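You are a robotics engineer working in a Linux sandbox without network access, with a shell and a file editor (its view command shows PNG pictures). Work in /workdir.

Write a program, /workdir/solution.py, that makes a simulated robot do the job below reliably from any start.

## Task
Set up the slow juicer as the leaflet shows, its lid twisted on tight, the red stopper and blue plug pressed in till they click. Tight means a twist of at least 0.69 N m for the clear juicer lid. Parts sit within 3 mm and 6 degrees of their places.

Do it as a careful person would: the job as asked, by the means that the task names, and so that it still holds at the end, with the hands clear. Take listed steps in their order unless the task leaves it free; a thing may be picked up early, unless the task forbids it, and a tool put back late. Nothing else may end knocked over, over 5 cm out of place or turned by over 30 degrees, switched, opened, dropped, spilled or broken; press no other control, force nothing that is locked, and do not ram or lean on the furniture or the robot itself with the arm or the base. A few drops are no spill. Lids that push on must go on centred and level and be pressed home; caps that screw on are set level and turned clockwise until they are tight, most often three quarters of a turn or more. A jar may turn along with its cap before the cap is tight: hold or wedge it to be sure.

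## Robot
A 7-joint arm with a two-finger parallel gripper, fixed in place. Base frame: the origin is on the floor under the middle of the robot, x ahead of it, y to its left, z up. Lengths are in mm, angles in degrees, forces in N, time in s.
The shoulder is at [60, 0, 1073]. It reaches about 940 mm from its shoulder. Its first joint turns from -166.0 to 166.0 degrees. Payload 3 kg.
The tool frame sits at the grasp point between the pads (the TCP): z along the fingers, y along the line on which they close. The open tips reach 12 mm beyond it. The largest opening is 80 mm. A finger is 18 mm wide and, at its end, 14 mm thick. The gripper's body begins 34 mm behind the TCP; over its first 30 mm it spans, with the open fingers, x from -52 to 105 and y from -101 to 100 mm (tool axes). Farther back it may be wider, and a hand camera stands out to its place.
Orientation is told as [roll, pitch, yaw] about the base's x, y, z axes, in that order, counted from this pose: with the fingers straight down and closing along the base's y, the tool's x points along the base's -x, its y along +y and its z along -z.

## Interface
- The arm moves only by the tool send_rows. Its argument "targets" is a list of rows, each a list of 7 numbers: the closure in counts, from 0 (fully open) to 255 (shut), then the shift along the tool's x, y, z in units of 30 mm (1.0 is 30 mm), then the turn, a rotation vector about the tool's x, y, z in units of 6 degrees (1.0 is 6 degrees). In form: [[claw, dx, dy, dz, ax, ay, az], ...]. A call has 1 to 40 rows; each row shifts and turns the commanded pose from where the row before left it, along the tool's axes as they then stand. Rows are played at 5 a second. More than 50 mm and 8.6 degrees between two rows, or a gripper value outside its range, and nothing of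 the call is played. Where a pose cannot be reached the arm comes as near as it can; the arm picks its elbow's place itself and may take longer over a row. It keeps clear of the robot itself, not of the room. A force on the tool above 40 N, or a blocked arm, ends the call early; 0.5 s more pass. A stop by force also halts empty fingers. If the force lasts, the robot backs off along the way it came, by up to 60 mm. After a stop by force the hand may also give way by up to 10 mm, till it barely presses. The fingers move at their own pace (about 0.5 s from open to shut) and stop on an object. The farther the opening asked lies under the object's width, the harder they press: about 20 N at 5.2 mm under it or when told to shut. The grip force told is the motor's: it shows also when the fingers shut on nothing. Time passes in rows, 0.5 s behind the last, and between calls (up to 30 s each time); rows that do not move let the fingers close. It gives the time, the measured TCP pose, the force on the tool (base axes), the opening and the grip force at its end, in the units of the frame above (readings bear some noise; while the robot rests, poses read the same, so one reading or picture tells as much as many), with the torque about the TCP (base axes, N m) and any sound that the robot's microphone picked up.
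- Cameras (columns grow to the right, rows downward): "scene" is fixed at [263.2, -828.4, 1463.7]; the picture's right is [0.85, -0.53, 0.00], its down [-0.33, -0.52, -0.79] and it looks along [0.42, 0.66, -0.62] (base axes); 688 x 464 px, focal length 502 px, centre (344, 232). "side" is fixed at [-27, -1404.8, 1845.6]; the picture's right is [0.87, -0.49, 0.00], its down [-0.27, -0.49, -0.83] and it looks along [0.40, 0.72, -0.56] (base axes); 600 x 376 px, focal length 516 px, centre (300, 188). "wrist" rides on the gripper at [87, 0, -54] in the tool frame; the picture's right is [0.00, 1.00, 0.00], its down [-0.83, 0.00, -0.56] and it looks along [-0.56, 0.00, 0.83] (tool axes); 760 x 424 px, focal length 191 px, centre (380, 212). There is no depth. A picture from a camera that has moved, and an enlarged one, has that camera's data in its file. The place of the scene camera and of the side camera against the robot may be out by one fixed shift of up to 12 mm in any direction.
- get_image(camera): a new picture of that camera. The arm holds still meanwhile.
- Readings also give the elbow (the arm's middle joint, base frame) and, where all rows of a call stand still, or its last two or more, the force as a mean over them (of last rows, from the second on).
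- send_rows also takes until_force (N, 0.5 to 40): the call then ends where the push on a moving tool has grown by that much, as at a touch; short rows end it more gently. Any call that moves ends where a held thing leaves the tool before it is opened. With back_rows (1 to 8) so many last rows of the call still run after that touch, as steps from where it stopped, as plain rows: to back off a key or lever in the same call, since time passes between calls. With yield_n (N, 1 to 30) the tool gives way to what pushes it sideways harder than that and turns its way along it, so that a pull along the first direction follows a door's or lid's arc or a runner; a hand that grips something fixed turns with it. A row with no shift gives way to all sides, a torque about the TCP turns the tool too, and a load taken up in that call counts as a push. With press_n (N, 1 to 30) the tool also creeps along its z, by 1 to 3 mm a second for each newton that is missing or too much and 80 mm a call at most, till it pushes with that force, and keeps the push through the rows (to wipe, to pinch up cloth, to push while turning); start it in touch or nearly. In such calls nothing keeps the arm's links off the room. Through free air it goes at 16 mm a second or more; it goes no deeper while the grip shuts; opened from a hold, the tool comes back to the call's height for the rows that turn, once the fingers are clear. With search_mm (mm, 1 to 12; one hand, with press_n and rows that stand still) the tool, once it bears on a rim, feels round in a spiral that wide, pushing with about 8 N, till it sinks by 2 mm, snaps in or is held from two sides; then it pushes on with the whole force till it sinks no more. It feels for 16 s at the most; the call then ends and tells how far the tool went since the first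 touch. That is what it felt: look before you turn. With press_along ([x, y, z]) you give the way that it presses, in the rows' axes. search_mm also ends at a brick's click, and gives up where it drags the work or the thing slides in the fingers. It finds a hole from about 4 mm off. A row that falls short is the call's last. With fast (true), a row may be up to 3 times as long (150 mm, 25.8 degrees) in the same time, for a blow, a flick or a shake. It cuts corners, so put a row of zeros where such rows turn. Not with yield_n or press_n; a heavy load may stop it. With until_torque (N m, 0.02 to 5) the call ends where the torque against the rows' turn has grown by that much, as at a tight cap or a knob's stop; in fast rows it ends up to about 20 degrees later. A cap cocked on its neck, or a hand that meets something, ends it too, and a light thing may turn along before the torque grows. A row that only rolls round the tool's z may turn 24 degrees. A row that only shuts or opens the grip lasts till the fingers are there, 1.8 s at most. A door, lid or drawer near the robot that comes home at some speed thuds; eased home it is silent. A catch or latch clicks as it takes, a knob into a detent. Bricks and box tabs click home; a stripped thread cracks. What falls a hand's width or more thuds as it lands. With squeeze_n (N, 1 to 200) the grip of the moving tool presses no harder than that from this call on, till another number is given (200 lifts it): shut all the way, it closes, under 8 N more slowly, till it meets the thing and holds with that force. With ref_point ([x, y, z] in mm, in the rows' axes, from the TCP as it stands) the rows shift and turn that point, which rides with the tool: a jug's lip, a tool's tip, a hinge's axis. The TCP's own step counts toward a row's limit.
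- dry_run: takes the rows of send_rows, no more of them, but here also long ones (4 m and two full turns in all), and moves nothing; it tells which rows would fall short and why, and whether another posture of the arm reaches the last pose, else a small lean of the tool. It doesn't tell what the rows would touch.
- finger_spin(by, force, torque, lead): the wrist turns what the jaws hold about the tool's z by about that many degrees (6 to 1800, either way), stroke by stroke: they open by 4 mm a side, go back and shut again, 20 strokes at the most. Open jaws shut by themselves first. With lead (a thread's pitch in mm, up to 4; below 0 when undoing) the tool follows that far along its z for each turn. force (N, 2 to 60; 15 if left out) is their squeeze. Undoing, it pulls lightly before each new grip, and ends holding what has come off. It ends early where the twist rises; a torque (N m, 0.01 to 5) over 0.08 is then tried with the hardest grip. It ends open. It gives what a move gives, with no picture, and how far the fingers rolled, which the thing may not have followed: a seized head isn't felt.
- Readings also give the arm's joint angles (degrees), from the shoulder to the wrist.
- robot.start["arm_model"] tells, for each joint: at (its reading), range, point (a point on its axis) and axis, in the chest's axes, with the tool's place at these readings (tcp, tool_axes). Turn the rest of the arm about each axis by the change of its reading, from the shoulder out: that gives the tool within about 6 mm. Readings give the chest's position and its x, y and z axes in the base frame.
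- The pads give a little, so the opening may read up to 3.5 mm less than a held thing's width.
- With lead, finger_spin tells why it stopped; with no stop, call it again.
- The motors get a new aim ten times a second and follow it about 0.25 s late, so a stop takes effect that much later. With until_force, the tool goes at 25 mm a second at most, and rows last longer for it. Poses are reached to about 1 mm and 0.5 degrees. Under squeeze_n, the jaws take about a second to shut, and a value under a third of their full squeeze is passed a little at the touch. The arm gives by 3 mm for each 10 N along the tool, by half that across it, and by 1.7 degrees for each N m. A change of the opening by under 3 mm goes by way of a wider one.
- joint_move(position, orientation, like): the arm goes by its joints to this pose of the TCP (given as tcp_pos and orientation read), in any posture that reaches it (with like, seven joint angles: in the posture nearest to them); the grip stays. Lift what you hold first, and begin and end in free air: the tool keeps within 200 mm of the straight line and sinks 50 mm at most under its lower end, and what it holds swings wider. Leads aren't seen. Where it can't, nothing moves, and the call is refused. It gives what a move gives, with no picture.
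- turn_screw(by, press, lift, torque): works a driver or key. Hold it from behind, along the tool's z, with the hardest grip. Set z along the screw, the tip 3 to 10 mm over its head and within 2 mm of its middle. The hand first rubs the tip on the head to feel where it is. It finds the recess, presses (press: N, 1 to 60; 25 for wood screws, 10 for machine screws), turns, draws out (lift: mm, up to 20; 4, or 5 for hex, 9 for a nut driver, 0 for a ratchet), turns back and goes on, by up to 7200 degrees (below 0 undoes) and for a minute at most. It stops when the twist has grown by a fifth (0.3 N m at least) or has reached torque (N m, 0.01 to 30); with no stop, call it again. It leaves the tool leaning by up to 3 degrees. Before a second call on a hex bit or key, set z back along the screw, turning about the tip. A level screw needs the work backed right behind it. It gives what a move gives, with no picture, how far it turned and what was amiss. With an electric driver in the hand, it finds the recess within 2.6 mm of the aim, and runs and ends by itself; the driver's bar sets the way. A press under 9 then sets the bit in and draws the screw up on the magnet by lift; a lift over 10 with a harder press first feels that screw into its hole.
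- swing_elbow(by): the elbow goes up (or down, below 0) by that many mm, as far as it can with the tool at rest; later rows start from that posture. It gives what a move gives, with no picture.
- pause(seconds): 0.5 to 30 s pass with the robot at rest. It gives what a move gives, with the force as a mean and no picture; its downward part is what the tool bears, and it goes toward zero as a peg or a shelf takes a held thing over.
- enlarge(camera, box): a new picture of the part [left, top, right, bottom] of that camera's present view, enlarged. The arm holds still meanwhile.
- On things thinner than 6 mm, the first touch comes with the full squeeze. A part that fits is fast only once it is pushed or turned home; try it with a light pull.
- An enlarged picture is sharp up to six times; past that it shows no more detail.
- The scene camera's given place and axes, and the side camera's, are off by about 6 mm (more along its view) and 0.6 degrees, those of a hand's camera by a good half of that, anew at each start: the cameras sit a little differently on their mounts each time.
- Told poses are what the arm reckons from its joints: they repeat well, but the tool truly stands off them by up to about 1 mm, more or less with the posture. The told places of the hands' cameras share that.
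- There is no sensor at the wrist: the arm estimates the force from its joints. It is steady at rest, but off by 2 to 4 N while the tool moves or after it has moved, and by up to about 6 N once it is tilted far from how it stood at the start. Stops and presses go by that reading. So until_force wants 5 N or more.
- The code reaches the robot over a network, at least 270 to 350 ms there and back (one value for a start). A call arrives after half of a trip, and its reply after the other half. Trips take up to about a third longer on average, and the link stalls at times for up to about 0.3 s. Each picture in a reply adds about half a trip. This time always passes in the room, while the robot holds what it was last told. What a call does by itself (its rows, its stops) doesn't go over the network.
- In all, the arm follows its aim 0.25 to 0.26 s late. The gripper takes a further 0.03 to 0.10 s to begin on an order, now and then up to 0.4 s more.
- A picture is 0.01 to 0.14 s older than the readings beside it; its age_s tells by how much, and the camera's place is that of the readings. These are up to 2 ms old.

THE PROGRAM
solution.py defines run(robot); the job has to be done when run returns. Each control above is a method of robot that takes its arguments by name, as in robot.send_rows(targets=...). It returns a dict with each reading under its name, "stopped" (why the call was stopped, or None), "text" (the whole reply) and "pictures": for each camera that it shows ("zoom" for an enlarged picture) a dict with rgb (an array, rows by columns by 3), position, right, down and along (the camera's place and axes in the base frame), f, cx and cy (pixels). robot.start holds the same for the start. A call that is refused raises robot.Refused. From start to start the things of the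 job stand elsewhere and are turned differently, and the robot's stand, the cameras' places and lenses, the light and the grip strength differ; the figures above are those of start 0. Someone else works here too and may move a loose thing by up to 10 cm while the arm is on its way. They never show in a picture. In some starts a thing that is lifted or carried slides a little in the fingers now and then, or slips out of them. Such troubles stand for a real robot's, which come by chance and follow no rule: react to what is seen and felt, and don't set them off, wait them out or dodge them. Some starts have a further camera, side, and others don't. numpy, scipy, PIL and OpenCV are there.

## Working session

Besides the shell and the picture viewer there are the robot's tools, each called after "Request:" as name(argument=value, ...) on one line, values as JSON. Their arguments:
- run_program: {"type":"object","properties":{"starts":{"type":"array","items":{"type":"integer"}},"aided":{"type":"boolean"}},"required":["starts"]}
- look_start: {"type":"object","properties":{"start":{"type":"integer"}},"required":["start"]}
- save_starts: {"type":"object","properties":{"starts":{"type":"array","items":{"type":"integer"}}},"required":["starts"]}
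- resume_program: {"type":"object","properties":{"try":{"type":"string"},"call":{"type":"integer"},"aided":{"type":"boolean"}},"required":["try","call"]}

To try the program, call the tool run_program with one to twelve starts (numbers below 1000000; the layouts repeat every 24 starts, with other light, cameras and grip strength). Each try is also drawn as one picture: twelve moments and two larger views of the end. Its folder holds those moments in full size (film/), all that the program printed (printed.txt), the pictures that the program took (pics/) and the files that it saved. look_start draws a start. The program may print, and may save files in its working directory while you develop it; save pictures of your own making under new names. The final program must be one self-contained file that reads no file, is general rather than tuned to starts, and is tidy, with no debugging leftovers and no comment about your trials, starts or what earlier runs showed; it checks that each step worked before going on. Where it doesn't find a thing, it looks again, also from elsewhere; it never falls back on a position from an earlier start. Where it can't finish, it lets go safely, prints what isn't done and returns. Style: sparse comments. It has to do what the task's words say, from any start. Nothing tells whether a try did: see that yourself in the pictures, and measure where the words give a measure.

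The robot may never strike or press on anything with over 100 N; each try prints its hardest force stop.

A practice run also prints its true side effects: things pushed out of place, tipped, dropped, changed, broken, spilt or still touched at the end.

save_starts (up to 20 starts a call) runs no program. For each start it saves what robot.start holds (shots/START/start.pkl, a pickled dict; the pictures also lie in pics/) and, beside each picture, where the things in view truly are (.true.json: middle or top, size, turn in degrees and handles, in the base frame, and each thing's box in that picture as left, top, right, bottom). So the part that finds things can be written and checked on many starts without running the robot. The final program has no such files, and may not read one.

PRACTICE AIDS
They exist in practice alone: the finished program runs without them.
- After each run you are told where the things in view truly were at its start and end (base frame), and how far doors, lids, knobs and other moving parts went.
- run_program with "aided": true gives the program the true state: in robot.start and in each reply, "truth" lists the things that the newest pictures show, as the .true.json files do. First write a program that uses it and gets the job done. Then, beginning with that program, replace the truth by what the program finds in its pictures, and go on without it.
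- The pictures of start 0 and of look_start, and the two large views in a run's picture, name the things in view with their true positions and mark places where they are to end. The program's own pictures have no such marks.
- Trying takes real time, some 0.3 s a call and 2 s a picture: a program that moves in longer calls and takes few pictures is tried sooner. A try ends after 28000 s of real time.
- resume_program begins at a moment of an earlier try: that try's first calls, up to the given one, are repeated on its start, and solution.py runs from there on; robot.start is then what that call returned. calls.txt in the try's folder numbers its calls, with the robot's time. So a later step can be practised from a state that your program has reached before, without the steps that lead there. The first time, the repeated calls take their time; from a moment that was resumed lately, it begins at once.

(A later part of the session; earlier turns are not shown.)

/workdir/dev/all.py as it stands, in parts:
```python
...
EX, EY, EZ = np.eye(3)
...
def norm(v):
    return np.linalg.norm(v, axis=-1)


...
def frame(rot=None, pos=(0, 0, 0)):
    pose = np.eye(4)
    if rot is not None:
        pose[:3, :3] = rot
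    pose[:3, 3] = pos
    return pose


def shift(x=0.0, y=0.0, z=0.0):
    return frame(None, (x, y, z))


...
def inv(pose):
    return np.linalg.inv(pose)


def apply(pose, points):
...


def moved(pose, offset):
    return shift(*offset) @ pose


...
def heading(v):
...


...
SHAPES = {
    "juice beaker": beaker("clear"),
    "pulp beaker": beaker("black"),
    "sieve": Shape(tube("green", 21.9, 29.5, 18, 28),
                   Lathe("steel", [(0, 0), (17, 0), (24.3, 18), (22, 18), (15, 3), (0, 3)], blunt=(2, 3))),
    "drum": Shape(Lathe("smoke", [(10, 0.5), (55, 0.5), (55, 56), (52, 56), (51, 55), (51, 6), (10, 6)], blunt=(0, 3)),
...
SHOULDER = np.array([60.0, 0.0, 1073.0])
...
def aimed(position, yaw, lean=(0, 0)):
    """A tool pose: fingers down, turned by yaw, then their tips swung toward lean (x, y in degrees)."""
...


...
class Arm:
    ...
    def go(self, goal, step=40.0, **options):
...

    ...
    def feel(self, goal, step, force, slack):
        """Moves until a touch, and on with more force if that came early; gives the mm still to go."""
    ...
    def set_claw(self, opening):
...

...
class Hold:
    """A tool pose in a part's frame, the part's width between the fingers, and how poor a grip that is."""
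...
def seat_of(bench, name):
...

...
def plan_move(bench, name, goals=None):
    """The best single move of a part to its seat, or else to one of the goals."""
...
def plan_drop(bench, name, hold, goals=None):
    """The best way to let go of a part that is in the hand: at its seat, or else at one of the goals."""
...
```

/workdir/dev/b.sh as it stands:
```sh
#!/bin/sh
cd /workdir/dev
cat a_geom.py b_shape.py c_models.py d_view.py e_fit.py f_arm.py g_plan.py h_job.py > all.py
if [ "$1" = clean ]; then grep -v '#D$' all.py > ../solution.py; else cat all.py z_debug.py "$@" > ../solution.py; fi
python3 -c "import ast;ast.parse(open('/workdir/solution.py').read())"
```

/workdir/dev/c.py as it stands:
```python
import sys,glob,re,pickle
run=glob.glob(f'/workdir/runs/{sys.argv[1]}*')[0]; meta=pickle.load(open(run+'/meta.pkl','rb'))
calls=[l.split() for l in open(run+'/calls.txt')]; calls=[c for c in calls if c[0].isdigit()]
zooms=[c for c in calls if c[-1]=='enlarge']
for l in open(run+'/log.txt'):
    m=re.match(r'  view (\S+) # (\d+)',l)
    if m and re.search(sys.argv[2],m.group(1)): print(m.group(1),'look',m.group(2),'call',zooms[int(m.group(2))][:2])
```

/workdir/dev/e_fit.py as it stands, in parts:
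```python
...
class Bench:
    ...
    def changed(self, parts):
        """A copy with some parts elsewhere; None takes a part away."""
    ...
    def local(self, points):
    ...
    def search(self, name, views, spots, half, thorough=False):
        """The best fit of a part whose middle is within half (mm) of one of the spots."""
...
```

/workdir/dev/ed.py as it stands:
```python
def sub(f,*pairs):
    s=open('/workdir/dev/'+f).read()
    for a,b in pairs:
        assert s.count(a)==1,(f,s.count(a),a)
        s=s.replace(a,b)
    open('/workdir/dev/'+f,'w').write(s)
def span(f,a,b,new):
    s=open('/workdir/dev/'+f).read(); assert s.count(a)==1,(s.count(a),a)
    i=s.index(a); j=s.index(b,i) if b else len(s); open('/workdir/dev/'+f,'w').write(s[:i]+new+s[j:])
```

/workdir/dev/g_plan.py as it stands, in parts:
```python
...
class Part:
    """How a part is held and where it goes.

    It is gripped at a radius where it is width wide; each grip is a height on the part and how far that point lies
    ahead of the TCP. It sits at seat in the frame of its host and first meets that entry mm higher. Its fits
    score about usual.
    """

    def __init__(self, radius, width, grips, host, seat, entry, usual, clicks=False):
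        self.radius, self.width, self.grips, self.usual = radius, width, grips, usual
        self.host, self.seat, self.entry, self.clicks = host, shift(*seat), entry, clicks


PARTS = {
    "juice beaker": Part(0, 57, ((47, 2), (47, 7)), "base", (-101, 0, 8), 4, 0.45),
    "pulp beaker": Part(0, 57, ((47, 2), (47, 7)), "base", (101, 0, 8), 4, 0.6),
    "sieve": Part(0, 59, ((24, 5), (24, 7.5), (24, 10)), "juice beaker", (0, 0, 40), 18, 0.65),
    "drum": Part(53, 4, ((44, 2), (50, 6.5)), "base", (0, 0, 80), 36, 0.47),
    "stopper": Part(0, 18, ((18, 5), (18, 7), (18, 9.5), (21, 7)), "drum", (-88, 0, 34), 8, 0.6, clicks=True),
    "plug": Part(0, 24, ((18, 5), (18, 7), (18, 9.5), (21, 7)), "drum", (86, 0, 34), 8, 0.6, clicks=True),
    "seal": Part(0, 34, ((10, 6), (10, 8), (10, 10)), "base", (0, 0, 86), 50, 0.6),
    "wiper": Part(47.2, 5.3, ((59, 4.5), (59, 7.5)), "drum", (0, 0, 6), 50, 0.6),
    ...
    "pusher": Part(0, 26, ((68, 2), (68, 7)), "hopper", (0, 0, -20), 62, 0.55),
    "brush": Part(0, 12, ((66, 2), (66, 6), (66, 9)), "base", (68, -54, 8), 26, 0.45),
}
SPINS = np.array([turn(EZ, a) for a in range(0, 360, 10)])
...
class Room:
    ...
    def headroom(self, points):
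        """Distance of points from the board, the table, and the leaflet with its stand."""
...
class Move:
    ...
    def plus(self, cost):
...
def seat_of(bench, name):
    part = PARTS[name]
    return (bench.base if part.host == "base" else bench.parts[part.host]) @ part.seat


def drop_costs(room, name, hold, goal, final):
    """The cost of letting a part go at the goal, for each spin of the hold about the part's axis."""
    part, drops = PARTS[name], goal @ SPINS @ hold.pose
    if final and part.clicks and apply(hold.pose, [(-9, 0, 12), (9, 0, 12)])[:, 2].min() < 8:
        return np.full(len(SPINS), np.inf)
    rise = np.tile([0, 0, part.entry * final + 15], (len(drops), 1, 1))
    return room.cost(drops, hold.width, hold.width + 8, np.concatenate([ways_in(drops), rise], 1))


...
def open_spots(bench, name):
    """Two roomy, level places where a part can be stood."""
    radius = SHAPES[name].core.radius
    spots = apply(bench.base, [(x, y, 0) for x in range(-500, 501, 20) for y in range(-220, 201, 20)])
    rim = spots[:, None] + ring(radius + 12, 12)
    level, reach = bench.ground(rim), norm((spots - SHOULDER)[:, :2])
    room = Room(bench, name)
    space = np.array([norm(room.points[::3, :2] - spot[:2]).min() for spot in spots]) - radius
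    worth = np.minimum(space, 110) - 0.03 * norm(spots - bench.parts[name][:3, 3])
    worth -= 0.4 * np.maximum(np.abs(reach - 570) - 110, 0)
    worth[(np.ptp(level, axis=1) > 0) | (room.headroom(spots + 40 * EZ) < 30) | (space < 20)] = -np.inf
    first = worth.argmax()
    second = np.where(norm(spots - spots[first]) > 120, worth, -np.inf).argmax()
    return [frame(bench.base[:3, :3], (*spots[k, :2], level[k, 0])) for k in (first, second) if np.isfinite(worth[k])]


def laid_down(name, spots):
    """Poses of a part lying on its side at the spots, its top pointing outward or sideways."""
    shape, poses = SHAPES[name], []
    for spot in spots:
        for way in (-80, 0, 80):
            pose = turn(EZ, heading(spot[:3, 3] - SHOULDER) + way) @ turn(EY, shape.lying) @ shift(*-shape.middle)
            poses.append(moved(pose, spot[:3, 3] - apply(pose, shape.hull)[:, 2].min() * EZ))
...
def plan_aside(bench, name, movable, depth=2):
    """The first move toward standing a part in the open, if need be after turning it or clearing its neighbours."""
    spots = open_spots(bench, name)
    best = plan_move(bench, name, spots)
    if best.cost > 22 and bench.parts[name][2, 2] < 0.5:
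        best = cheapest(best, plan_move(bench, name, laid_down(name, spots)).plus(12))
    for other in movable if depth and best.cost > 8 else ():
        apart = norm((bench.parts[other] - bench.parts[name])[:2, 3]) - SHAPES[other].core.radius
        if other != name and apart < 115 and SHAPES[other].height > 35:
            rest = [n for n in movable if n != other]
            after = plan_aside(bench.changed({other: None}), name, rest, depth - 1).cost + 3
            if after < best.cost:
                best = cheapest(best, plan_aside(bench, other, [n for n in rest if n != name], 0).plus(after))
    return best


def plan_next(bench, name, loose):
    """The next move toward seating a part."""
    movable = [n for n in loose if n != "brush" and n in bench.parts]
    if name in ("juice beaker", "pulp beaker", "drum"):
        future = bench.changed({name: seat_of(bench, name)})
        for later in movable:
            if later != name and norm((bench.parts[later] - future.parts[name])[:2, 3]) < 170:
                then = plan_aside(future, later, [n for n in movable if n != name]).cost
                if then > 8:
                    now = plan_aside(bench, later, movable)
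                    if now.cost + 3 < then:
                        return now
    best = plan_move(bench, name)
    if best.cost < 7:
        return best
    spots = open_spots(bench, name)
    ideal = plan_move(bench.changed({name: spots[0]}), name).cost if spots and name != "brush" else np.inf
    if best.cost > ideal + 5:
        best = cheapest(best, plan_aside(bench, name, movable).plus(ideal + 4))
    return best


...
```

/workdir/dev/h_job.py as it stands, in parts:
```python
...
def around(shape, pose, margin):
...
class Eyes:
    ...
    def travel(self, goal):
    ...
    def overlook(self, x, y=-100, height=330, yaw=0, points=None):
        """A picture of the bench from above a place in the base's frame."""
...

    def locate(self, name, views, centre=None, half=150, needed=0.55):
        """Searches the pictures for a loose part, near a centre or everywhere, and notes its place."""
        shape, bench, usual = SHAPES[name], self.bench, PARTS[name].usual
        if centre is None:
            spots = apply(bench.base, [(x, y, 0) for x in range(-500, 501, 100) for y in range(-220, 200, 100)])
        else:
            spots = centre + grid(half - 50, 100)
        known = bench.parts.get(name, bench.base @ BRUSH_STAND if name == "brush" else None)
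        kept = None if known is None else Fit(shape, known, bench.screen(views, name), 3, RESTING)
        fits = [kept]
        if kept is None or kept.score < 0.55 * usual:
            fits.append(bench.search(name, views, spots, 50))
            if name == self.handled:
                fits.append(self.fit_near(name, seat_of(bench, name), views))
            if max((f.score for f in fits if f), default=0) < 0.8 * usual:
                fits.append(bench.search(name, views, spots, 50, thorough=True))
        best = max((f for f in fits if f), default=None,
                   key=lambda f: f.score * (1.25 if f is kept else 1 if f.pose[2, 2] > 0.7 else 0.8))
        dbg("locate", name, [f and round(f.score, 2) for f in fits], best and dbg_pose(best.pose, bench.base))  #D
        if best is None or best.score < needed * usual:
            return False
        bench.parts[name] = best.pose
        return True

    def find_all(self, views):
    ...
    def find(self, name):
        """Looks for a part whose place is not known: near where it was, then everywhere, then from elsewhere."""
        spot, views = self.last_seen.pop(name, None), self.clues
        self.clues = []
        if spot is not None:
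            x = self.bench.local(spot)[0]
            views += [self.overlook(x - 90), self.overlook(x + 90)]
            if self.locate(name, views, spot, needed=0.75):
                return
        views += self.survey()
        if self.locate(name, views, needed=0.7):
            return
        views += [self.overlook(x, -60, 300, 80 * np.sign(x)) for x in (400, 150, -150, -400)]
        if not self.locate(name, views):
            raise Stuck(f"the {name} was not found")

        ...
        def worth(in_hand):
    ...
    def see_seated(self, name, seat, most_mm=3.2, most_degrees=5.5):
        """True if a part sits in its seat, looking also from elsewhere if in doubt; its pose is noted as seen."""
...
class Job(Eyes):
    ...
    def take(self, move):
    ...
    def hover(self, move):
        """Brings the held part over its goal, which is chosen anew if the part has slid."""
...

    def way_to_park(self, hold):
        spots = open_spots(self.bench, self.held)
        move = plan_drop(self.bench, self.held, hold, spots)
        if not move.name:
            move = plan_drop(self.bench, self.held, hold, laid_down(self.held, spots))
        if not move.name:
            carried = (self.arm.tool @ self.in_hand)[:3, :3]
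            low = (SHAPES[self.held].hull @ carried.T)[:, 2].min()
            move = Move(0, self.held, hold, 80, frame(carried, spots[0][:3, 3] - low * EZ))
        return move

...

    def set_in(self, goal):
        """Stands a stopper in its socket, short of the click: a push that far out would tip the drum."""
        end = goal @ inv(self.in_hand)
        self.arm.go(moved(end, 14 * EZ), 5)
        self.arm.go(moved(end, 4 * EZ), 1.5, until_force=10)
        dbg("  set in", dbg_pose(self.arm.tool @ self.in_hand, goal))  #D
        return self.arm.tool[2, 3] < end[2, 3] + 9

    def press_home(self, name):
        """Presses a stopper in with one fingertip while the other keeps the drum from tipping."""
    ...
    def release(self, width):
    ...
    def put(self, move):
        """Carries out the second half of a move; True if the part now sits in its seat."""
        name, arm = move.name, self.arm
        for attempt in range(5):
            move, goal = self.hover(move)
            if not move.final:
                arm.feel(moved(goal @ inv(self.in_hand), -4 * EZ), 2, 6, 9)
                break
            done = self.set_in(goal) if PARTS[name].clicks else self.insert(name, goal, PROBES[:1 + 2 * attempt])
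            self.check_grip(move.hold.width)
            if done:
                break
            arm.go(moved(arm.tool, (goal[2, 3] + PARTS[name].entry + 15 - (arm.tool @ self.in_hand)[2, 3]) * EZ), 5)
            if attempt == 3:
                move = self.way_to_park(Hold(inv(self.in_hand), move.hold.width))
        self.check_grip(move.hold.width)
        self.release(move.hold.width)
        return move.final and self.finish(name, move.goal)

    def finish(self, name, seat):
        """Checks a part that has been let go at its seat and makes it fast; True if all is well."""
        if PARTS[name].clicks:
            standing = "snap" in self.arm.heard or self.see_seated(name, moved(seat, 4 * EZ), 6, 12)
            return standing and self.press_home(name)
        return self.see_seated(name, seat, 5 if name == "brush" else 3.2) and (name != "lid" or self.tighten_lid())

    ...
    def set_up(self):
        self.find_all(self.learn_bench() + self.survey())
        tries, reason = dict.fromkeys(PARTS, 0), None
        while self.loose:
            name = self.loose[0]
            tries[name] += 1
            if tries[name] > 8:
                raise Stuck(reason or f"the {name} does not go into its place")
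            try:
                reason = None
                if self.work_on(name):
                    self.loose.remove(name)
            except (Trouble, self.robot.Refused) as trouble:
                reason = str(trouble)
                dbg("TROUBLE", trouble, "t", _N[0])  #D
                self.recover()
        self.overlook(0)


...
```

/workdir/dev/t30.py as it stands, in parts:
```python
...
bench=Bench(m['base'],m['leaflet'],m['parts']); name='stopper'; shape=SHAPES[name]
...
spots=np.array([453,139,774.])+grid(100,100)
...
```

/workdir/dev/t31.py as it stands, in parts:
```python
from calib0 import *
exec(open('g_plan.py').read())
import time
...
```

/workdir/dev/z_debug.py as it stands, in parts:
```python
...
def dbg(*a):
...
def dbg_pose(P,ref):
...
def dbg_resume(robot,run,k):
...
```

```bash
cd /workdir/dev && python3 - <<'E'
from ed import *
sub('g_plan.py',("((66, 2), (66, 6), (66, 9)), \"base\"","((66, 2), (66, 6), (66, 9), (61, 11.2), (59, 13.2)), \"base\""))
E
python3 t31.py 0 1 2 3 4 5 9 11 12 14
```

```text
0 [748. -70.] -90 0:9(45) 45:15(80) 90:18(80) 135:inf* 180:16(80) 225:17(80) 270:17(80) 315:10(45) 2.0
1 [260.6 585.6] -45 0:15(45) 45:20(45) 90:26(80) 135:27(80) 180:inf* 225:19(45) 270:28(80) 315:28(80) 1.6
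2 [578.6 337.6] -45 0:9(45) 45:15(80) 90:19(80) 135:inf* 180:16(80) 225:17(80) 270:17(80) 315:10(45) 1.5
3 [613.6 514.6] -45 0:9(45) 45:15(80) 90:18(80) 135:inf* 180:16(80) 225:16(80) 270:16(80) 315:10(45) 1.1
4 [542.6 373.6] -45 0:10(45) 45:15(80) 90:18(80) 135:inf* 180:16(80) 225:17(80) 270:17(80) 315:10(45) 1.1
5 [613.6 443.6] -45 0:9(45) 45:15(80) 90:19(80) 135:inf* 180:16(80) 225:16(80) 270:16(80) 315:10(45) 1.0
9 [613.6 302.6] -45 0:9(45) 45:15(80) 90:21(80) 135:27(80) 180:16(80) 225:16(80) 270:16(80) 315:9(45) 1.0
11 [698. -70.] -90 0:10(45) 45:15(80) 90:18(80) 135:inf* 180:16(80) 225:17(80) 270:17(80) 315:10(45) 2.0
12 [578.6 479.6] -45 0:10(45) 45:15(80) 90:18(80) 135:inf* 180:16(80) 225:17(80) 270:17(80) 315:10(45) 1.0
14 [578.6 337.6] -45 0:9(45) 45:15(80) 90:19(80) 135:inf* 180:16(80) 225:17(80) 270:17(80) 315:10(45) 1.2
```

```bash
cd /workdir && python3 dev/c.py 023_start10 seal; python3 dev/s.py 023_start10 -v 425 480 -r | cut -c1-170
```

```text
v031_seal look 42 call ['149', '357.3']
v032_seal look 43 call ['151', '362.8']
v033_seal look 46 call ['164', '395.6']
v034_seal look 47 call ['166', '400.8']
v035_seal_hover look 48 call ['172', '416.3']
v036_seal_hover look 50 call ['181', '435.0']
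v037_seal_seated look 51 call ['192', '461.0']
v038_seal_again look 52 call ['194', '464.9']
v039_seal look 54 call ['198', '478.8']
v040_seal look 55 call ['200', '481.9']
v041_seal look 58 call ['213', '512.3']
v042_seal look 59 call ['215', '517.5']
v043_seal look 63 call ['225', '544.0']
v044_seal look 64 call ['227', '549.3']
v045_seal_hover look 65 call ['233', '565.1']
v046_seal_seated look 66 call ['239', '578.5']
v047_seal_again look 67 call ['241', '582.6']
v048_seal look 69 call ['245', '597.0']
v049_seal look 70 call ['247', '600.6']
v050_seal_hover look 71 call ['253', '609.9']
v051_seal_seated look 72 call ['260', '625.2']
. 425.6 p [542.9, 374.3, 877.6] F [-2.4, -0.5, 0.4] w 32.2 25.8 | stopped in row 27: force
. 427.4 p [542.7, 374.2, 877.1] F [-1.4, -0.7, -1.2] w 32.2 26.1 | stopped in row 4: force
down (0, 0) d=[ 0.3 -0.2 8.8] tilt=0.3 yaw=0.0
. 430.7 p [542.6, 374.5, 933.6] F [-1.0, 0.9, -0.4] w 32.2 26.1 |
. 432.0 p [542.7, 374.7, 933.3] F [-1.6, 1.0, -0.8] w 32.2 26.4 |
travel err d=[-0.2 0.5 0. ] tilt=0.2 yaw=-0.0 strain 0.0 elbow [-14. 17.7 -1. ] [50.7, 20.7, -13.6, 112.6, 6.1, 47.7, 48.4]
in hand 0.72 0.73 [1.] tool [ 0.8 0.1 -0.2] d=[-0.4 0.7 0.2] tilt=4.0 yaw=0.1
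. 434.5 p [541.4, 373.9, 932.7] F [-1.3, -0.4, -1.2] w 32.2 25.7 |
travel err d=[ 0.4 -0.3 0.4] tilt=0.0 yaw=-0.1 strain 0.0 elbow [-13. 16.9 -0.5] [51.1, 19.3, -13.2, 115.6, 1.5, 42.9, 42.2]
in hand 0.73 0.73 [1.] tool [-0.1 0. 0. ] d=[ 0.1 -0.1 -0. ] tilt=0.0 yaw=0.0
host 0.33 [0.7] d=[-0.1 0.1 0. ] tilt=0.0 yaw=-0.0
view v036_seal_hover # 50
. 436.9 p [541.4, 373.7, 932.8] F [-1.6, 0.3, -1.6] w 32.2 26.1 | 
. 437.9 p [541.3, 373.7, 922.9] F [0.3, 0.7, -1.1] w 32.2 25.8 |
. 444.1 p [542.6, 373.5, 877.2] F [-0.8, 1.0, 0.6] w 32.2 26.4 | stopped in row 26: force
. 446.1 p [543.0, 373.6, 876.1] F [-1.8, -0.5, 1.3] w 32.2 25.5 | stopped in row 5: force
down (0, 0) d=[ 0.5 -1.5 8. ] tilt=0.2 yaw=0.1
. 448.1 p [542.3, 373.9, 923.5] F [-1.8, 0.0, -0.8] w 32.2 26.4 |
. 449.1 p [544.7, 373.5, 922.3] F [-1.0, -0.1, -1.1] w 32.2 26.4 |
. 455.4 p [542.8, 374.3, 875.6] F [-0.9, -0.5, -0.3] w 32.2 26.4 | stopped in row 27: force
. 457.6 p [542.3, 374.1, 870.7] F [-3.2, -1.9, 2.2] w 32.2 26.0 | stopped in row 6: force
down (2.5, 0) d=[ 0.4 -0.6 2.6] tilt=0.2 yaw=0.1
. 458.9 p [543.8, 373.9, 871.0] F [-0.4, -0.6, 0.7] w 42.1 0.1 | 
. 460.6 p [539.9, 374.4, 915.8] F [-1.6, 0.6, 1.1] w 42.1 0.1 |
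seated seal 1.28 [0.8] d=[-0.4 0.4 2.8] tilt=8.0 yaw=0.3
view v037_seal_seated # 51
. 464.5 p [471.9, 304.1, 1092.1] F [-0.5, 0.2, 0.1] w 42.1 0.0 |
travel err d=[-0.2 1. -0.1] tilt=0.1 yaw=0.0 strain 0.0 elbow [ 3.9 -5.8 0.3] [47.4, -7.1, -10.6, 123.5, -1.6, 63.5, -7.5]
seated again seal [1.5 1.4] d=[-0.3 0.8 3.1] tilt=8.1 yaw=0.3
view v038_seal_again # 52
. 467.2 p [472.3, 303.3, 1092.1] F [-1.3, -0.2, 0.1] w 42.1 0.0 |
travel err d=[ 0.1 -0.6 -0.1] tilt=0.1 yaw=0.1 strain 0.0 elbow [ 4. -5.7 0.3] [47.4, -7.1, -10.6, 123.5, -1.6, 63.5, -7.5]
MOVE seal False 15.27 10.0 42 t 467.2
. 478.5 p [541.2, 375.3, 956.9] F [-0.3, -0.2, 1.1] w 42.1 0.1 |
travel err d=[-0.6 -0.4 -1. ] tilt=0.4 yaw=0.0 strain 0.0 elbow [-8.9 12.2 -0.2] [47.9, 17.6, -10.2, 113.4, 2.5, 48.0, -128.6]
confirm seal [1.4] [0.8] d=[ 0.3 -0.5 1.5] tilt=1.2 yaw=0.0
view v039_seal # 54
```

```bash
cd /workdir/dev && cat > x1.py <<'E'
def run(robot):
    job=dbg_resume(robot,'023_start10',48); arm=job.arm; bench=job.bench; name='seal'
    seat=seat_of(bench,name); hold=Hold(inv(job.in_hand),34)
    move=plan_drop(bench,name,hold)
    for off in [(0,0),(1.5,0),(0,1.5),(-2.5,0),(0,-2.5),(-3.5,0)]:
        move,goal=job.hover(move)
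        end=moved(goal@inv(job.in_hand),(*off,0))
        arm.go(moved(end,20*EZ),8); arm.go(moved(end,12.5*EZ),2)
        dbg('OFF',off,dbg_pose(arm.tool@job.in_hand,goal),arm.force)
        job.release(34)
        ok=job.see_seated(name,seat)
        dbg('RESULT',ok)
        if not ok:
            tool=aimed(apply(seat,24*EZ),heading(-arm.tool[:3,0]))
            arm.set_claw(21); job.travel(moved(tool,30*EZ)); 
            arm.go(moved(tool,-6*EZ),2,until_force=10); dbg('PRESS',arm.tool[2,3]-tool[2,3],arm.force)
            arm.go(moved(tool,45*EZ),10)
            dbg('RESULT2',job.see_seated(name,seat))
        move=plan_move(bench,name); job.take(move)
E
./b.sh x1.py
```

```text
(no output)
```

Request:
resume_program(try="023_start10", call=172)

```text
start 10: the program ran to its end; ended at 626 s after 115 calls; force stops 0; side effects: juicer seal is still touched; picture: runs/024_start10/film.png
truly, at the start (base frame, mm): clear juice beaker middle [559.0, 554.0, 784.0], turned -32.0 degrees; black pulp beaker middle [584.0, 25.0, 791.0], turned -19.0 degrees; green froth sieve middle [457.0, 137.0, 776.0], turned -115.0 degrees; clear juicing drum middle [407.0, 641.0, 790.0], turned -136.0 degrees; yellow shaft seal middle [510.0, 64.0, 762.0], turned -103.0 degrees; white wiper frame middle [350.0, 285.0, 794.0], turned 111.0 degrees; gold strainer basket middle [252.0, 404.0, 800.0], turned -16.0 degrees; brown auger middle [720.0, -25.0, 805.0], turned 43.0 degrees; red hopper middle [846.0, 25.0, 771.0], turned -132.0 degrees; black pusher middle [653.0, 124.0, 801.0], turned -16.0 degrees; orange cleaning brush middle [479.0, 211.0, 818.0], turned -45.0 degrees; clear juicer lid middle [725.0, 233.0, 810.0], turned -45.0 degrees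; red spout stopper middle [346.0, 481.0, 774.0], turned 75.0 degrees; blue pulp plug middle [300.0, 516.0, 774.0], turned 108.0 degrees; juicer motor base middle [543.0, 373.0, 820.0], turned -45.0 degrees; beige prep board middle [501.0, 331.0, 767.0], turned -45.0 degrees
truly, at the end (base frame, mm): clear juice beaker middle [472.0, 445.0, 799.0], turned -143.0 degrees; black pulp beaker middle [615.0, 302.0, 799.0], turned -29.0 degrees; green froth sieve middle [472.0, 446.0, 824.0], turned 45.0 degrees; clear juicing drum middle [543.0, 374.0, 870.0], turned -45.0 degrees; yellow shaft seal middle [544.0, 373.0, 889.0], turned -49.0 degrees; white wiper frame middle [350.0, 285.0, 794.0], turned 111.0 degrees; gold strainer basket middle [252.0, 404.0, 800.0], turned -16.0 degrees; brown auger middle [720.0, -25.0, 805.0], turned 43.0 degrees; red hopper middle [846.0, 25.0, 771.0], turned -132.0 degrees; black pusher middle [653.0, 124.0, 801.0], turned -16.0 degrees; orange cleaning brush middle [479.0, 211.0, 818.0], turned -45.0 degrees; clear juicer lid middle [726.0, 233.0, 810.0], turned -45.0 degrees; red spout stopper middle [481.0, 435.0, 888.0], turned 6.0 degrees; blue pulp plug middle [605.0, 313.0, 888.0], turned -152.0 degrees; juicer motor base middle [543.0, 373.0, 820.0], turned -45.0 degrees; beige prep board middle [501.0, 331.0, 767.0], turned -45.0 degrees
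```

```bash
cd /workdir && grep -E "OFF|RESULT|PRESS|seated|in hand|heard" runs/024*/log.txt | cut -c1-200
```

```text
  in hand 0.73 0.73 [1.] tool [-0.1  0.1  0. ] d=[ 0.1  0.  -0. ] tilt=0.2 yaw=-0.0 
OFF (0, 0) d=[ 0.3  0.  13.1] tilt=0.2 yaw=0.1 [-0.8  1.1  0.3]
  seated seal 1.32 [0.7] d=[-0.4 -0.3  0. ] tilt=0.5 yaw=-0.0
  view v001_seal_seated # 1
RESULT True
  in hand 0.75 0.75 [1.] tool [ 0.3  0.1 -0.4] d=[-0.3 -0.   0.4] tilt=0.6 yaw=-0.0 
OFF (1.5, 0) d=[ 0.9  1.5 12.2] tilt=0.3 yaw=0.0 [-2.   1.   1.6]
  seated seal 1.31 [0.7] d=[-0.3 -0.6 -0. ] tilt=0.4 yaw=-0.0
  view v005_seal_seated # 5
RESULT True
  in hand 0.73 0.73 [1.] tool [-0.1  0.1 -0.2] d=[0.1 0.2 0.2] tilt=0.3 yaw=-0.0 
OFF (0, 1.5) d=[-1.   1.4 12.2] tilt=0.3 yaw=0.1 [-0.1 -1.   0.9]
  seated seal 1.32 [0.8] d=[ 0.1 -0.5  5.1] tilt=14.7 yaw=0.9
  view v009_seal_seated # 9
  seated again seal [1.5 1.3] d=[-0.1 -0.7  5.3] tilt=15.0 yaw=1.7
RESULT False
PRESS 0.4 [-1.5 -1.2  1.5]
  seated seal 1.32 [0.7] d=[-0.  -0.8  0.4] tilt=0.4 yaw=0.0
  view v011_seal_seated # 11
RESULT2 True
  in hand 0.74 0.74 [1.] tool [ 0.4  0.2 -0.7] d=[ 0.1 -0.4  0.7] tilt=0.7 yaw=-0.0 
OFF (-2.5, 0) d=[ 2.7 -0.7 12. ] tilt=0.3 yaw=-0.3 [-0.2  0.9  1.2]
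  seated seal 1.31 [0.8] d=[ 0.2 -0.   5.8] tilt=16.6 yaw=-1.2
  view v015_seal_seated # 15
  seated again seal [1.5 1.3] d=[ 0.  -0.   5.9] tilt=16.9 yaw=-1.2
RESULT False
PRESS 0.5 [-3.2  0.9  1.6]
  seated seal 1.31 [0.7] d=[ 0.2 -0.2  0.4] tilt=0.3 yaw=0.0
  view v017_seal_seated # 17
RESULT2 True
  in hand 0.76 0.76 [1.] tool [ 0.1  0.2 -0.2] d=[-0.2  0.1  0.2] tilt=0.5 yaw=0.0 
OFF (0, -2.5) d=[ 2.  -1.8 12.4] tilt=0.2 yaw=0.0 [-0.6  1.   1.7]
  seated seal 0.56 [0.8] d=[ 0.1 -0.   4.2] tilt=7.8 yaw=-0.3
  view v021_seal_seated # 21
  seated again seal [1.5 1.3] d=[-0.6 -0.1  5.8] tilt=16.4 yaw=0.8
RESULT False
PRESS 0.5 [-1.9 -0.3  1.2]
  seated seal 1.29 [0.7] d=[-0.  -0.3  0.4] tilt=0.5 yaw=0.0
  view v023_seal_seated # 23
RESULT2 True
  in hand 0.76 0.77 [1.] tool [0.1 0.1 0.1] d=[-0.1 -0.  -0.1] tilt=0.5 yaw=-0.0 
OFF (-3.5, 0) d=[-2.8 -2.3 12.7] tilt=0.1 yaw=0.0 [1.3 1.8 0.5]
  seated seal 1.33 [0.8] d=[ 0.1 -0.1  6.1] tilt=15.5 yaw=-1.0
  view v027_seal_seated # 27
  seated again seal [1.5 1.3] d=[ 0.1 -0.1  6. ] tilt=15.7 yaw=-1.1
RESULT False
PRESS 0.6 [-0.8 -0.5  1.3]
  seated seal 1.31 [0.7] d=[ 0.2 -0.2  0.2] tilt=0.4 yaw=-0.0
  view v029_seal_seated # 29
RESULT2 True
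```

```bash
cd /workdir && python3 - <<'E'
import glob,re,numpy as np
for f in sorted(glob.glob('runs/0[12][0-9]*/log.txt')):
    L=open(f).read().split('\n'); g=None
    for i,l in enumerate(L):
        if l.startswith('MOVE'): name=l[5:18]
        if 'grasp err' in l:
            m=re.search(r'\. (\S+) p \[(.*?)\]',L[i+1]); g=(float(m.group(1)),np.array(eval(m.group(2))))
        if ('left the tool' in l or 'SLID' in l) and g:
            if 'SLID' in l:
                if int(f[5:8])>=23: print('     ',f[5:17],name,l[:110])
                continue
            m=re.search(r'\. (\S+) p \[(.*?)\]',l); p=np.array(eval(m.group(2)))
            print(f[5:17],name,'dt',round(float(m.group(1))-g[0],1),'moved',(p-g[1]).round(), re.search(r'row \d+',l).group(0))
E
```

```text
015_start0/l brush True 15 dt 1.3 moved [ 0. -0. 12.] row 3
020_start5/l sieve True 2. dt 9.1 moved [-194.  328.   83.] row 5
022_start8/l seal True 5.0 dt 6.1 moved [ 373. -247.  188.] row 19
022_start8/l seal True 4.9 dt 20.8 moved [ 241. -239.  151.] row 12
022_start9/l plug True 2.2 dt 5.2 moved [ 63. 198. 174.] row 15
023_start12/ juice beaker  dt 5.4 moved [102.  53. 134.] row 15
      023_start12/ pulp beaker T   in hand 0.23 0.76 [1.] tool [ 2.7  0.8 12. ] d=[  0.9  -0.2 -12.3] tilt=1.0 yaw=0.0 SLID
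023_start12/ pusher True 0 dt 6.0 moved [-139.  376.  301.] row 18
023_start14/ drum True 0.8 dt 2.5 moved [-1. -0. 34.] row 1
      023_start15/ hopper True 1   in hand 0.4 0.62 [0.8] tool [4.9 0.2 4.5] d=[ 6.2 -0.2 -2.5] tilt=8.4 yaw=0.0 SLID
023_start15/ pusher True 0 dt 5.4 moved [-66. 160. 291.] row 15
023_start8/l plug True 1.8 dt 4.5 moved [198. -90. 173.] row 11
023_start8/l strainer True dt 3.7 moved [ 15.  -8. 190.] row 7
      023_start8/l strainer True   in hand 0.32 0.73 [0.9] tool [ 0.4 -1.3  5.8] d=[ 0.2  1.3 -5.8] tilt=0.9 yaw=0.0 SLID
```

```bash
cd /workdir/dev && python3 - <<'E'
from ed import *
sub('g_plan.py',
('''    ahead of the TCP. It sits at seat in the frame of its host and first meets that entry mm higher. Its fits
    score about usual.
    """

    def __init__(self, radius, width, grips, host, seat, entry, usual, clicks=False):
        self.radius, self.width, self.grips, self.usual = radius, width, grips, usual
        self.host, self.seat, self.entry, self.clicks = host, shift(*seat), entry, clicks
''','''    ahead of the TCP. It sits at seat in the frame of its host and first meets that entry mm higher. Its fits
    score about usual. A tight part is let go proud mm over its seat and then pressed home.
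    """

    def __init__(self, radius, width, grips, host, seat, entry, usual, proud=0, clicks=False):
        self.radius, self.width, self.grips, self.usual = radius, width, grips, usual
        self.host, self.seat, self.entry, self.proud, self.clicks = host, shift(*seat), entry, proud, clicks
'''),
('(-88, 0, 34), 8, 0.6, clicks=True)','(-88, 0, 34), 8, 0.6, 4, True)'),
('(86, 0, 34), 8, 0.6, clicks=True)','(86, 0, 34), 8, 0.6, 4, True)'),
('((10, 6), (10, 8), (10, 10)), "base", (0, 0, 86), 50, 0.6)','((10, 4), (10, 6), (10, 8), (10, 10)), "base", (0, 0, 86), 50, 0.6, 12)'),
('''    part, drops = PARTS[name], goal @ SPINS @ hold.pose
''','''    part = PARTS[name]
    drops = moved(goal, final * max(part.proud - 4, 0) * EZ) @ SPINS @ hold.pose
'''),
('''    """Two roomy, level places where a part can be stood."""
    radius = SHAPES[name].core.radius
''','''    """Two roomy, level places where a part can be stood; the brush, which cannot stand, lies there."""
    radius = SHAPES[name].size if name == "brush" else SHAPES[name].core.radius
'''),
('''    return [frame(bench.base[:3, :3], (*spots[k, :2], level[k, 0])) for k in (first, second) if np.isfinite(worth[k])]


def laid_down(name, spots):
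    """Poses of a part lying on its side at the spots, its top pointing outward or sideways."""
    shape, poses = SHAPES[name], []
    for spot in spots:
        for way in (-80, 0, 80):
''','''    poses = [frame(bench.base[:3, :3], (*spots[k, :2], level[k, 0])) for k in (first, second) if np.isfinite(worth[k])]
    return laid_down(name, poses, (-100, -130, -70)) if name == "brush" else poses


def laid_down(name, spots, ways=(-80, 0, 80)):
    """Poses of a part lying on its side at the spots, its top turned so many degrees from outward."""
    shape, poses = SHAPES[name], []
    for spot in spots:
        for way in ways:
'''),
('''    best = plan_move(bench, name, spots)
    if best.cost > 22 and bench.parts[name][2, 2] < 0.5:
''','''    best = plan_move(bench, name, spots).plus(12 * (name == "brush"))
    if best.cost > 22 and bench.parts[name][2, 2] < 0.5 and name != "brush":
'''),
('''    movable = [n for n in loose if n != "brush" and n in bench.parts]''','''    movable = [n for n in loose if n in bench.parts]'''),
('''            if later != name and norm(''','''            if later not in (name, "brush") and norm('''),
('''.cost if spots and name != "brush" else np.inf''','''.cost if spots else np.inf'''),
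)
sub('h_job.py',
('''    def set_in(self, goal):
        """Stands a stopper in its socket, short of the click: a push that far out would tip the drum."""
        end = goal @ inv(self.in_hand)
        self.arm.go(moved(end, 14 * EZ), 5)
        self.arm.go(moved(end, 4 * EZ), 1.5, until_force=10)
        dbg("  set in", dbg_pose(self.arm.tool @ self.in_hand, goal))  #D
        return self.arm.tool[2, 3] < end[2, 3] + 9
''','''    def set_in(self, name, goal):
        """Brings a tight part to the mouth of its seat, as a push through the grip would cock it or tip the drum."""
        end = moved(goal @ inv(self.in_hand), PARTS[name].proud * EZ)
        self.arm.go(moved(end, 10 * EZ), 5, until_force=12)
        self.arm.go(end, 1.5, until_force=10)
        dbg("  set in", dbg_pose(self.arm.tool @ self.in_hand, goal))  #D
        return self.arm.tool[2, 3] < end[2, 3] + 5

    def press_seal(self, seat):
        """Presses the seal flat with both fingertips if it hangs on the shaft."""
        arm, seal = self.arm, self.bench.parts.get("seal")
        if seal is None or norm((seal - seat)[:2, 3]) > 7:
            return False
        end = aimed(apply(seat, 24 * EZ), heading(seat[:3, 3] - SHOULDER))
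        arm.set_claw(21)
        self.travel(moved(end, 45 * EZ))
        arm.feel(moved(end, -5 * EZ), 2, 9, 6.5)
        dbg("  press seal", arm.tool[2, 3] - end[2, 3])  #D
        arm.go(moved(end, 45 * EZ), 10)
        return self.see_seated("seal", seat)
'''),
('''self.set_in(goal) if PARTS[name].clicks else''','''self.set_in(name, goal) if PARTS[name].proud else'''),
('''            standing = "snap" in self.arm.heard or self.see_seated(name, moved(seat, 4 * EZ), 6, 12)
            return standing and self.press_home(name)
''','''            standing = "snap" in self.arm.heard or self.see_seated(name, moved(seat, PARTS[name].proud * EZ), 6, 12)
            return standing and self.press_home(name)
        if name == "seal":
            return self.see_seated(name, seat, 2, 3.5) or self.press_seal(seat)
'''),
('''            if tries[name] > 8:''','''            if tries[name] > 12:'''),
('''    def locate(self, name, views, centre=None, half=150, needed=0.55):
        """Searches the pictures for a loose part, near a centre or everywhere, and notes its place."""''',
'''    def locate(self, name, views, centre=None, half=150, needed=0.55, closer=False):
        """Searches the pictures for a loose part, near a centre or everywhere, and notes its place.

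        With closer, a weak find is followed up with enlarged pictures from two sides.
        """'''),
('''        if best is None or best.score < needed * usual:
            return False
        bench.parts[name] = best.pose
        return True
''','''        if best and best.score > needed * usual:
            bench.parts[name] = best.pose
            return True
        if best and best.score > 0.3 * usual and closer:
            spot = apply(best.pose, shape.middle)
            x, y, _ = bench.local(spot)
            views = [self.overlook(x + dx, np.clip(y, -180, 0), 280, points=around(shape, best.pose, 60))
                     for dx in (-70, 70)]
            return self.locate(name, views, spot, 50, needed)
        return False
'''),
('''            if self.locate(name, views, spot, needed=0.75):''','''            if self.locate(name, views, spot, needed=0.75, closer=True):'''),
('''        if self.locate(name, views, needed=0.7):''','''        if self.locate(name, views, needed=0.7, closer=True):'''),
('''        if not self.locate(name, views):''','''        if not self.locate(name, views, closer=True):'''),
('''        if not move.name:
            move = plan_drop(self.bench, self.held, hold, laid_down(self.held, spots))
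''','''        if not move.name:
            ways = range(-180, 180, 45)
            move = plan_drop(self.bench, self.held, hold, laid_down(self.held, open_spots(self.bench, self.held, True), ways))
''') if 0 else ('def way_to_park','def way_to_park'),
)
E
python3 t30.py | tail -7; python3 t31.py 0 1 14; python3 t14.py 8 10 12 13 16 17 18 19
```

```text
330 0.3 [0.27 0.33 0.34] [0.79 1.   1.  ] [  40.11 -176.85   10.05] [ 1.   -0.04 -0.07] False True 0.4853716547875674
0.5893819628853063 [0.84 0.53 0.53] [0.71 1.   0.96] [  56.45 -162.33    8.98] [-0.07 -1.    0.  ] 2.444232940673828
53.77189677073251 brush False 14.654321908950806
44.980745084130874 12 30 [[  -0.33   -0.92    0.21  208.32]
 [  -0.07   -0.19   -0.98 -104.72]
 [   0.94   -0.34   -0.      7.67]
 [   0.      0.      0.      1.  ]]
0 [748. -70.] -90 0:9(45) 45:15(80) 90:18(80) 135:33*(80) 180:16(80) 225:17(80) 270:17(80) 315:10(45) 2.6
1 [260.6 585.6] -45 0:15(45) 45:20(45) 90:26(80) 135:27(80) 180:39*(80) 225:19(45) 270:28(80) 315:28(80) 4.6
14 [578.6 337.6] -45 0:9(45) 45:15(80) 90:19(80) 135:33*(80) 180:16(80) 225:17(80) 270:17(80) 315:10(45) 2.6
8 *plug:6.3/32 *stoppe:5.1/20 seal:8.8/10 brush:7.0/45 73
10 seal:7.3/10 brush:7.2/45 18
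12 *drum:17.7/32 *seal:14.2/32 brush:7.2/45 33
13 drum:6.5/32 seal:7.7/10 hopper:5.2/32 brush:7.0/45 17
16 brush:8.3/45 21
17 *auger:17.7/0 stoppe:8.2/0 *seal:13.5/32 brush:7.1/45 91
18 *plug:23.0/90 plug:6.5/45 hopper:5.4/45 pusher:9.1/60 brush:7.0/45 25
19 *seal:17.4/45 brush:10.0/45 34
```

```bash
cd /workdir/dev && python3 - <<'E'
from ed import *
sub('g_plan.py',
('''    worth[(np.ptp(level, axis=1) > 0) | (room.headroom(spots + 40 * EZ) < 30) | (space < 20)] = -np.inf
    first = worth.argmax()
    second = np.where(norm(spots - spots[first]) > 120, worth, -np.inf).argmax()
    poses = [frame(bench.base[:3, :3], (*spots[k, :2], level[k, 0])) for k in (first, second) if np.isfinite(worth[k])]
''','''    worth -= 1000 * ((np.ptp(level, axis=1) > 0) | (room.headroom(spots + 40 * EZ) < 30)) + 500 * (space < 20)
    first = worth.argmax()
    second = np.where(norm(spots - spots[first]) > 120, worth, -np.inf).argmax()
    chosen = (first, second) if worth[second] > -300 else (first,)
    poses = [frame(bench.base[:3, :3], (*spots[k, :2], level[k, 0])) for k in chosen]
'''),('''spots[0]}), name).cost if spots else np.inf''','''spots[0]}), name).cost'''),
('''    spots = open_spots(bench, name)
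    ideal = plan_move(bench.changed({name: spots[0]}), name).cost''','''    ideal = plan_move(bench.changed({name: open_spots(bench, name)[0]}), name).cost'''))
E
./b.sh
```

```text
(no output)
```

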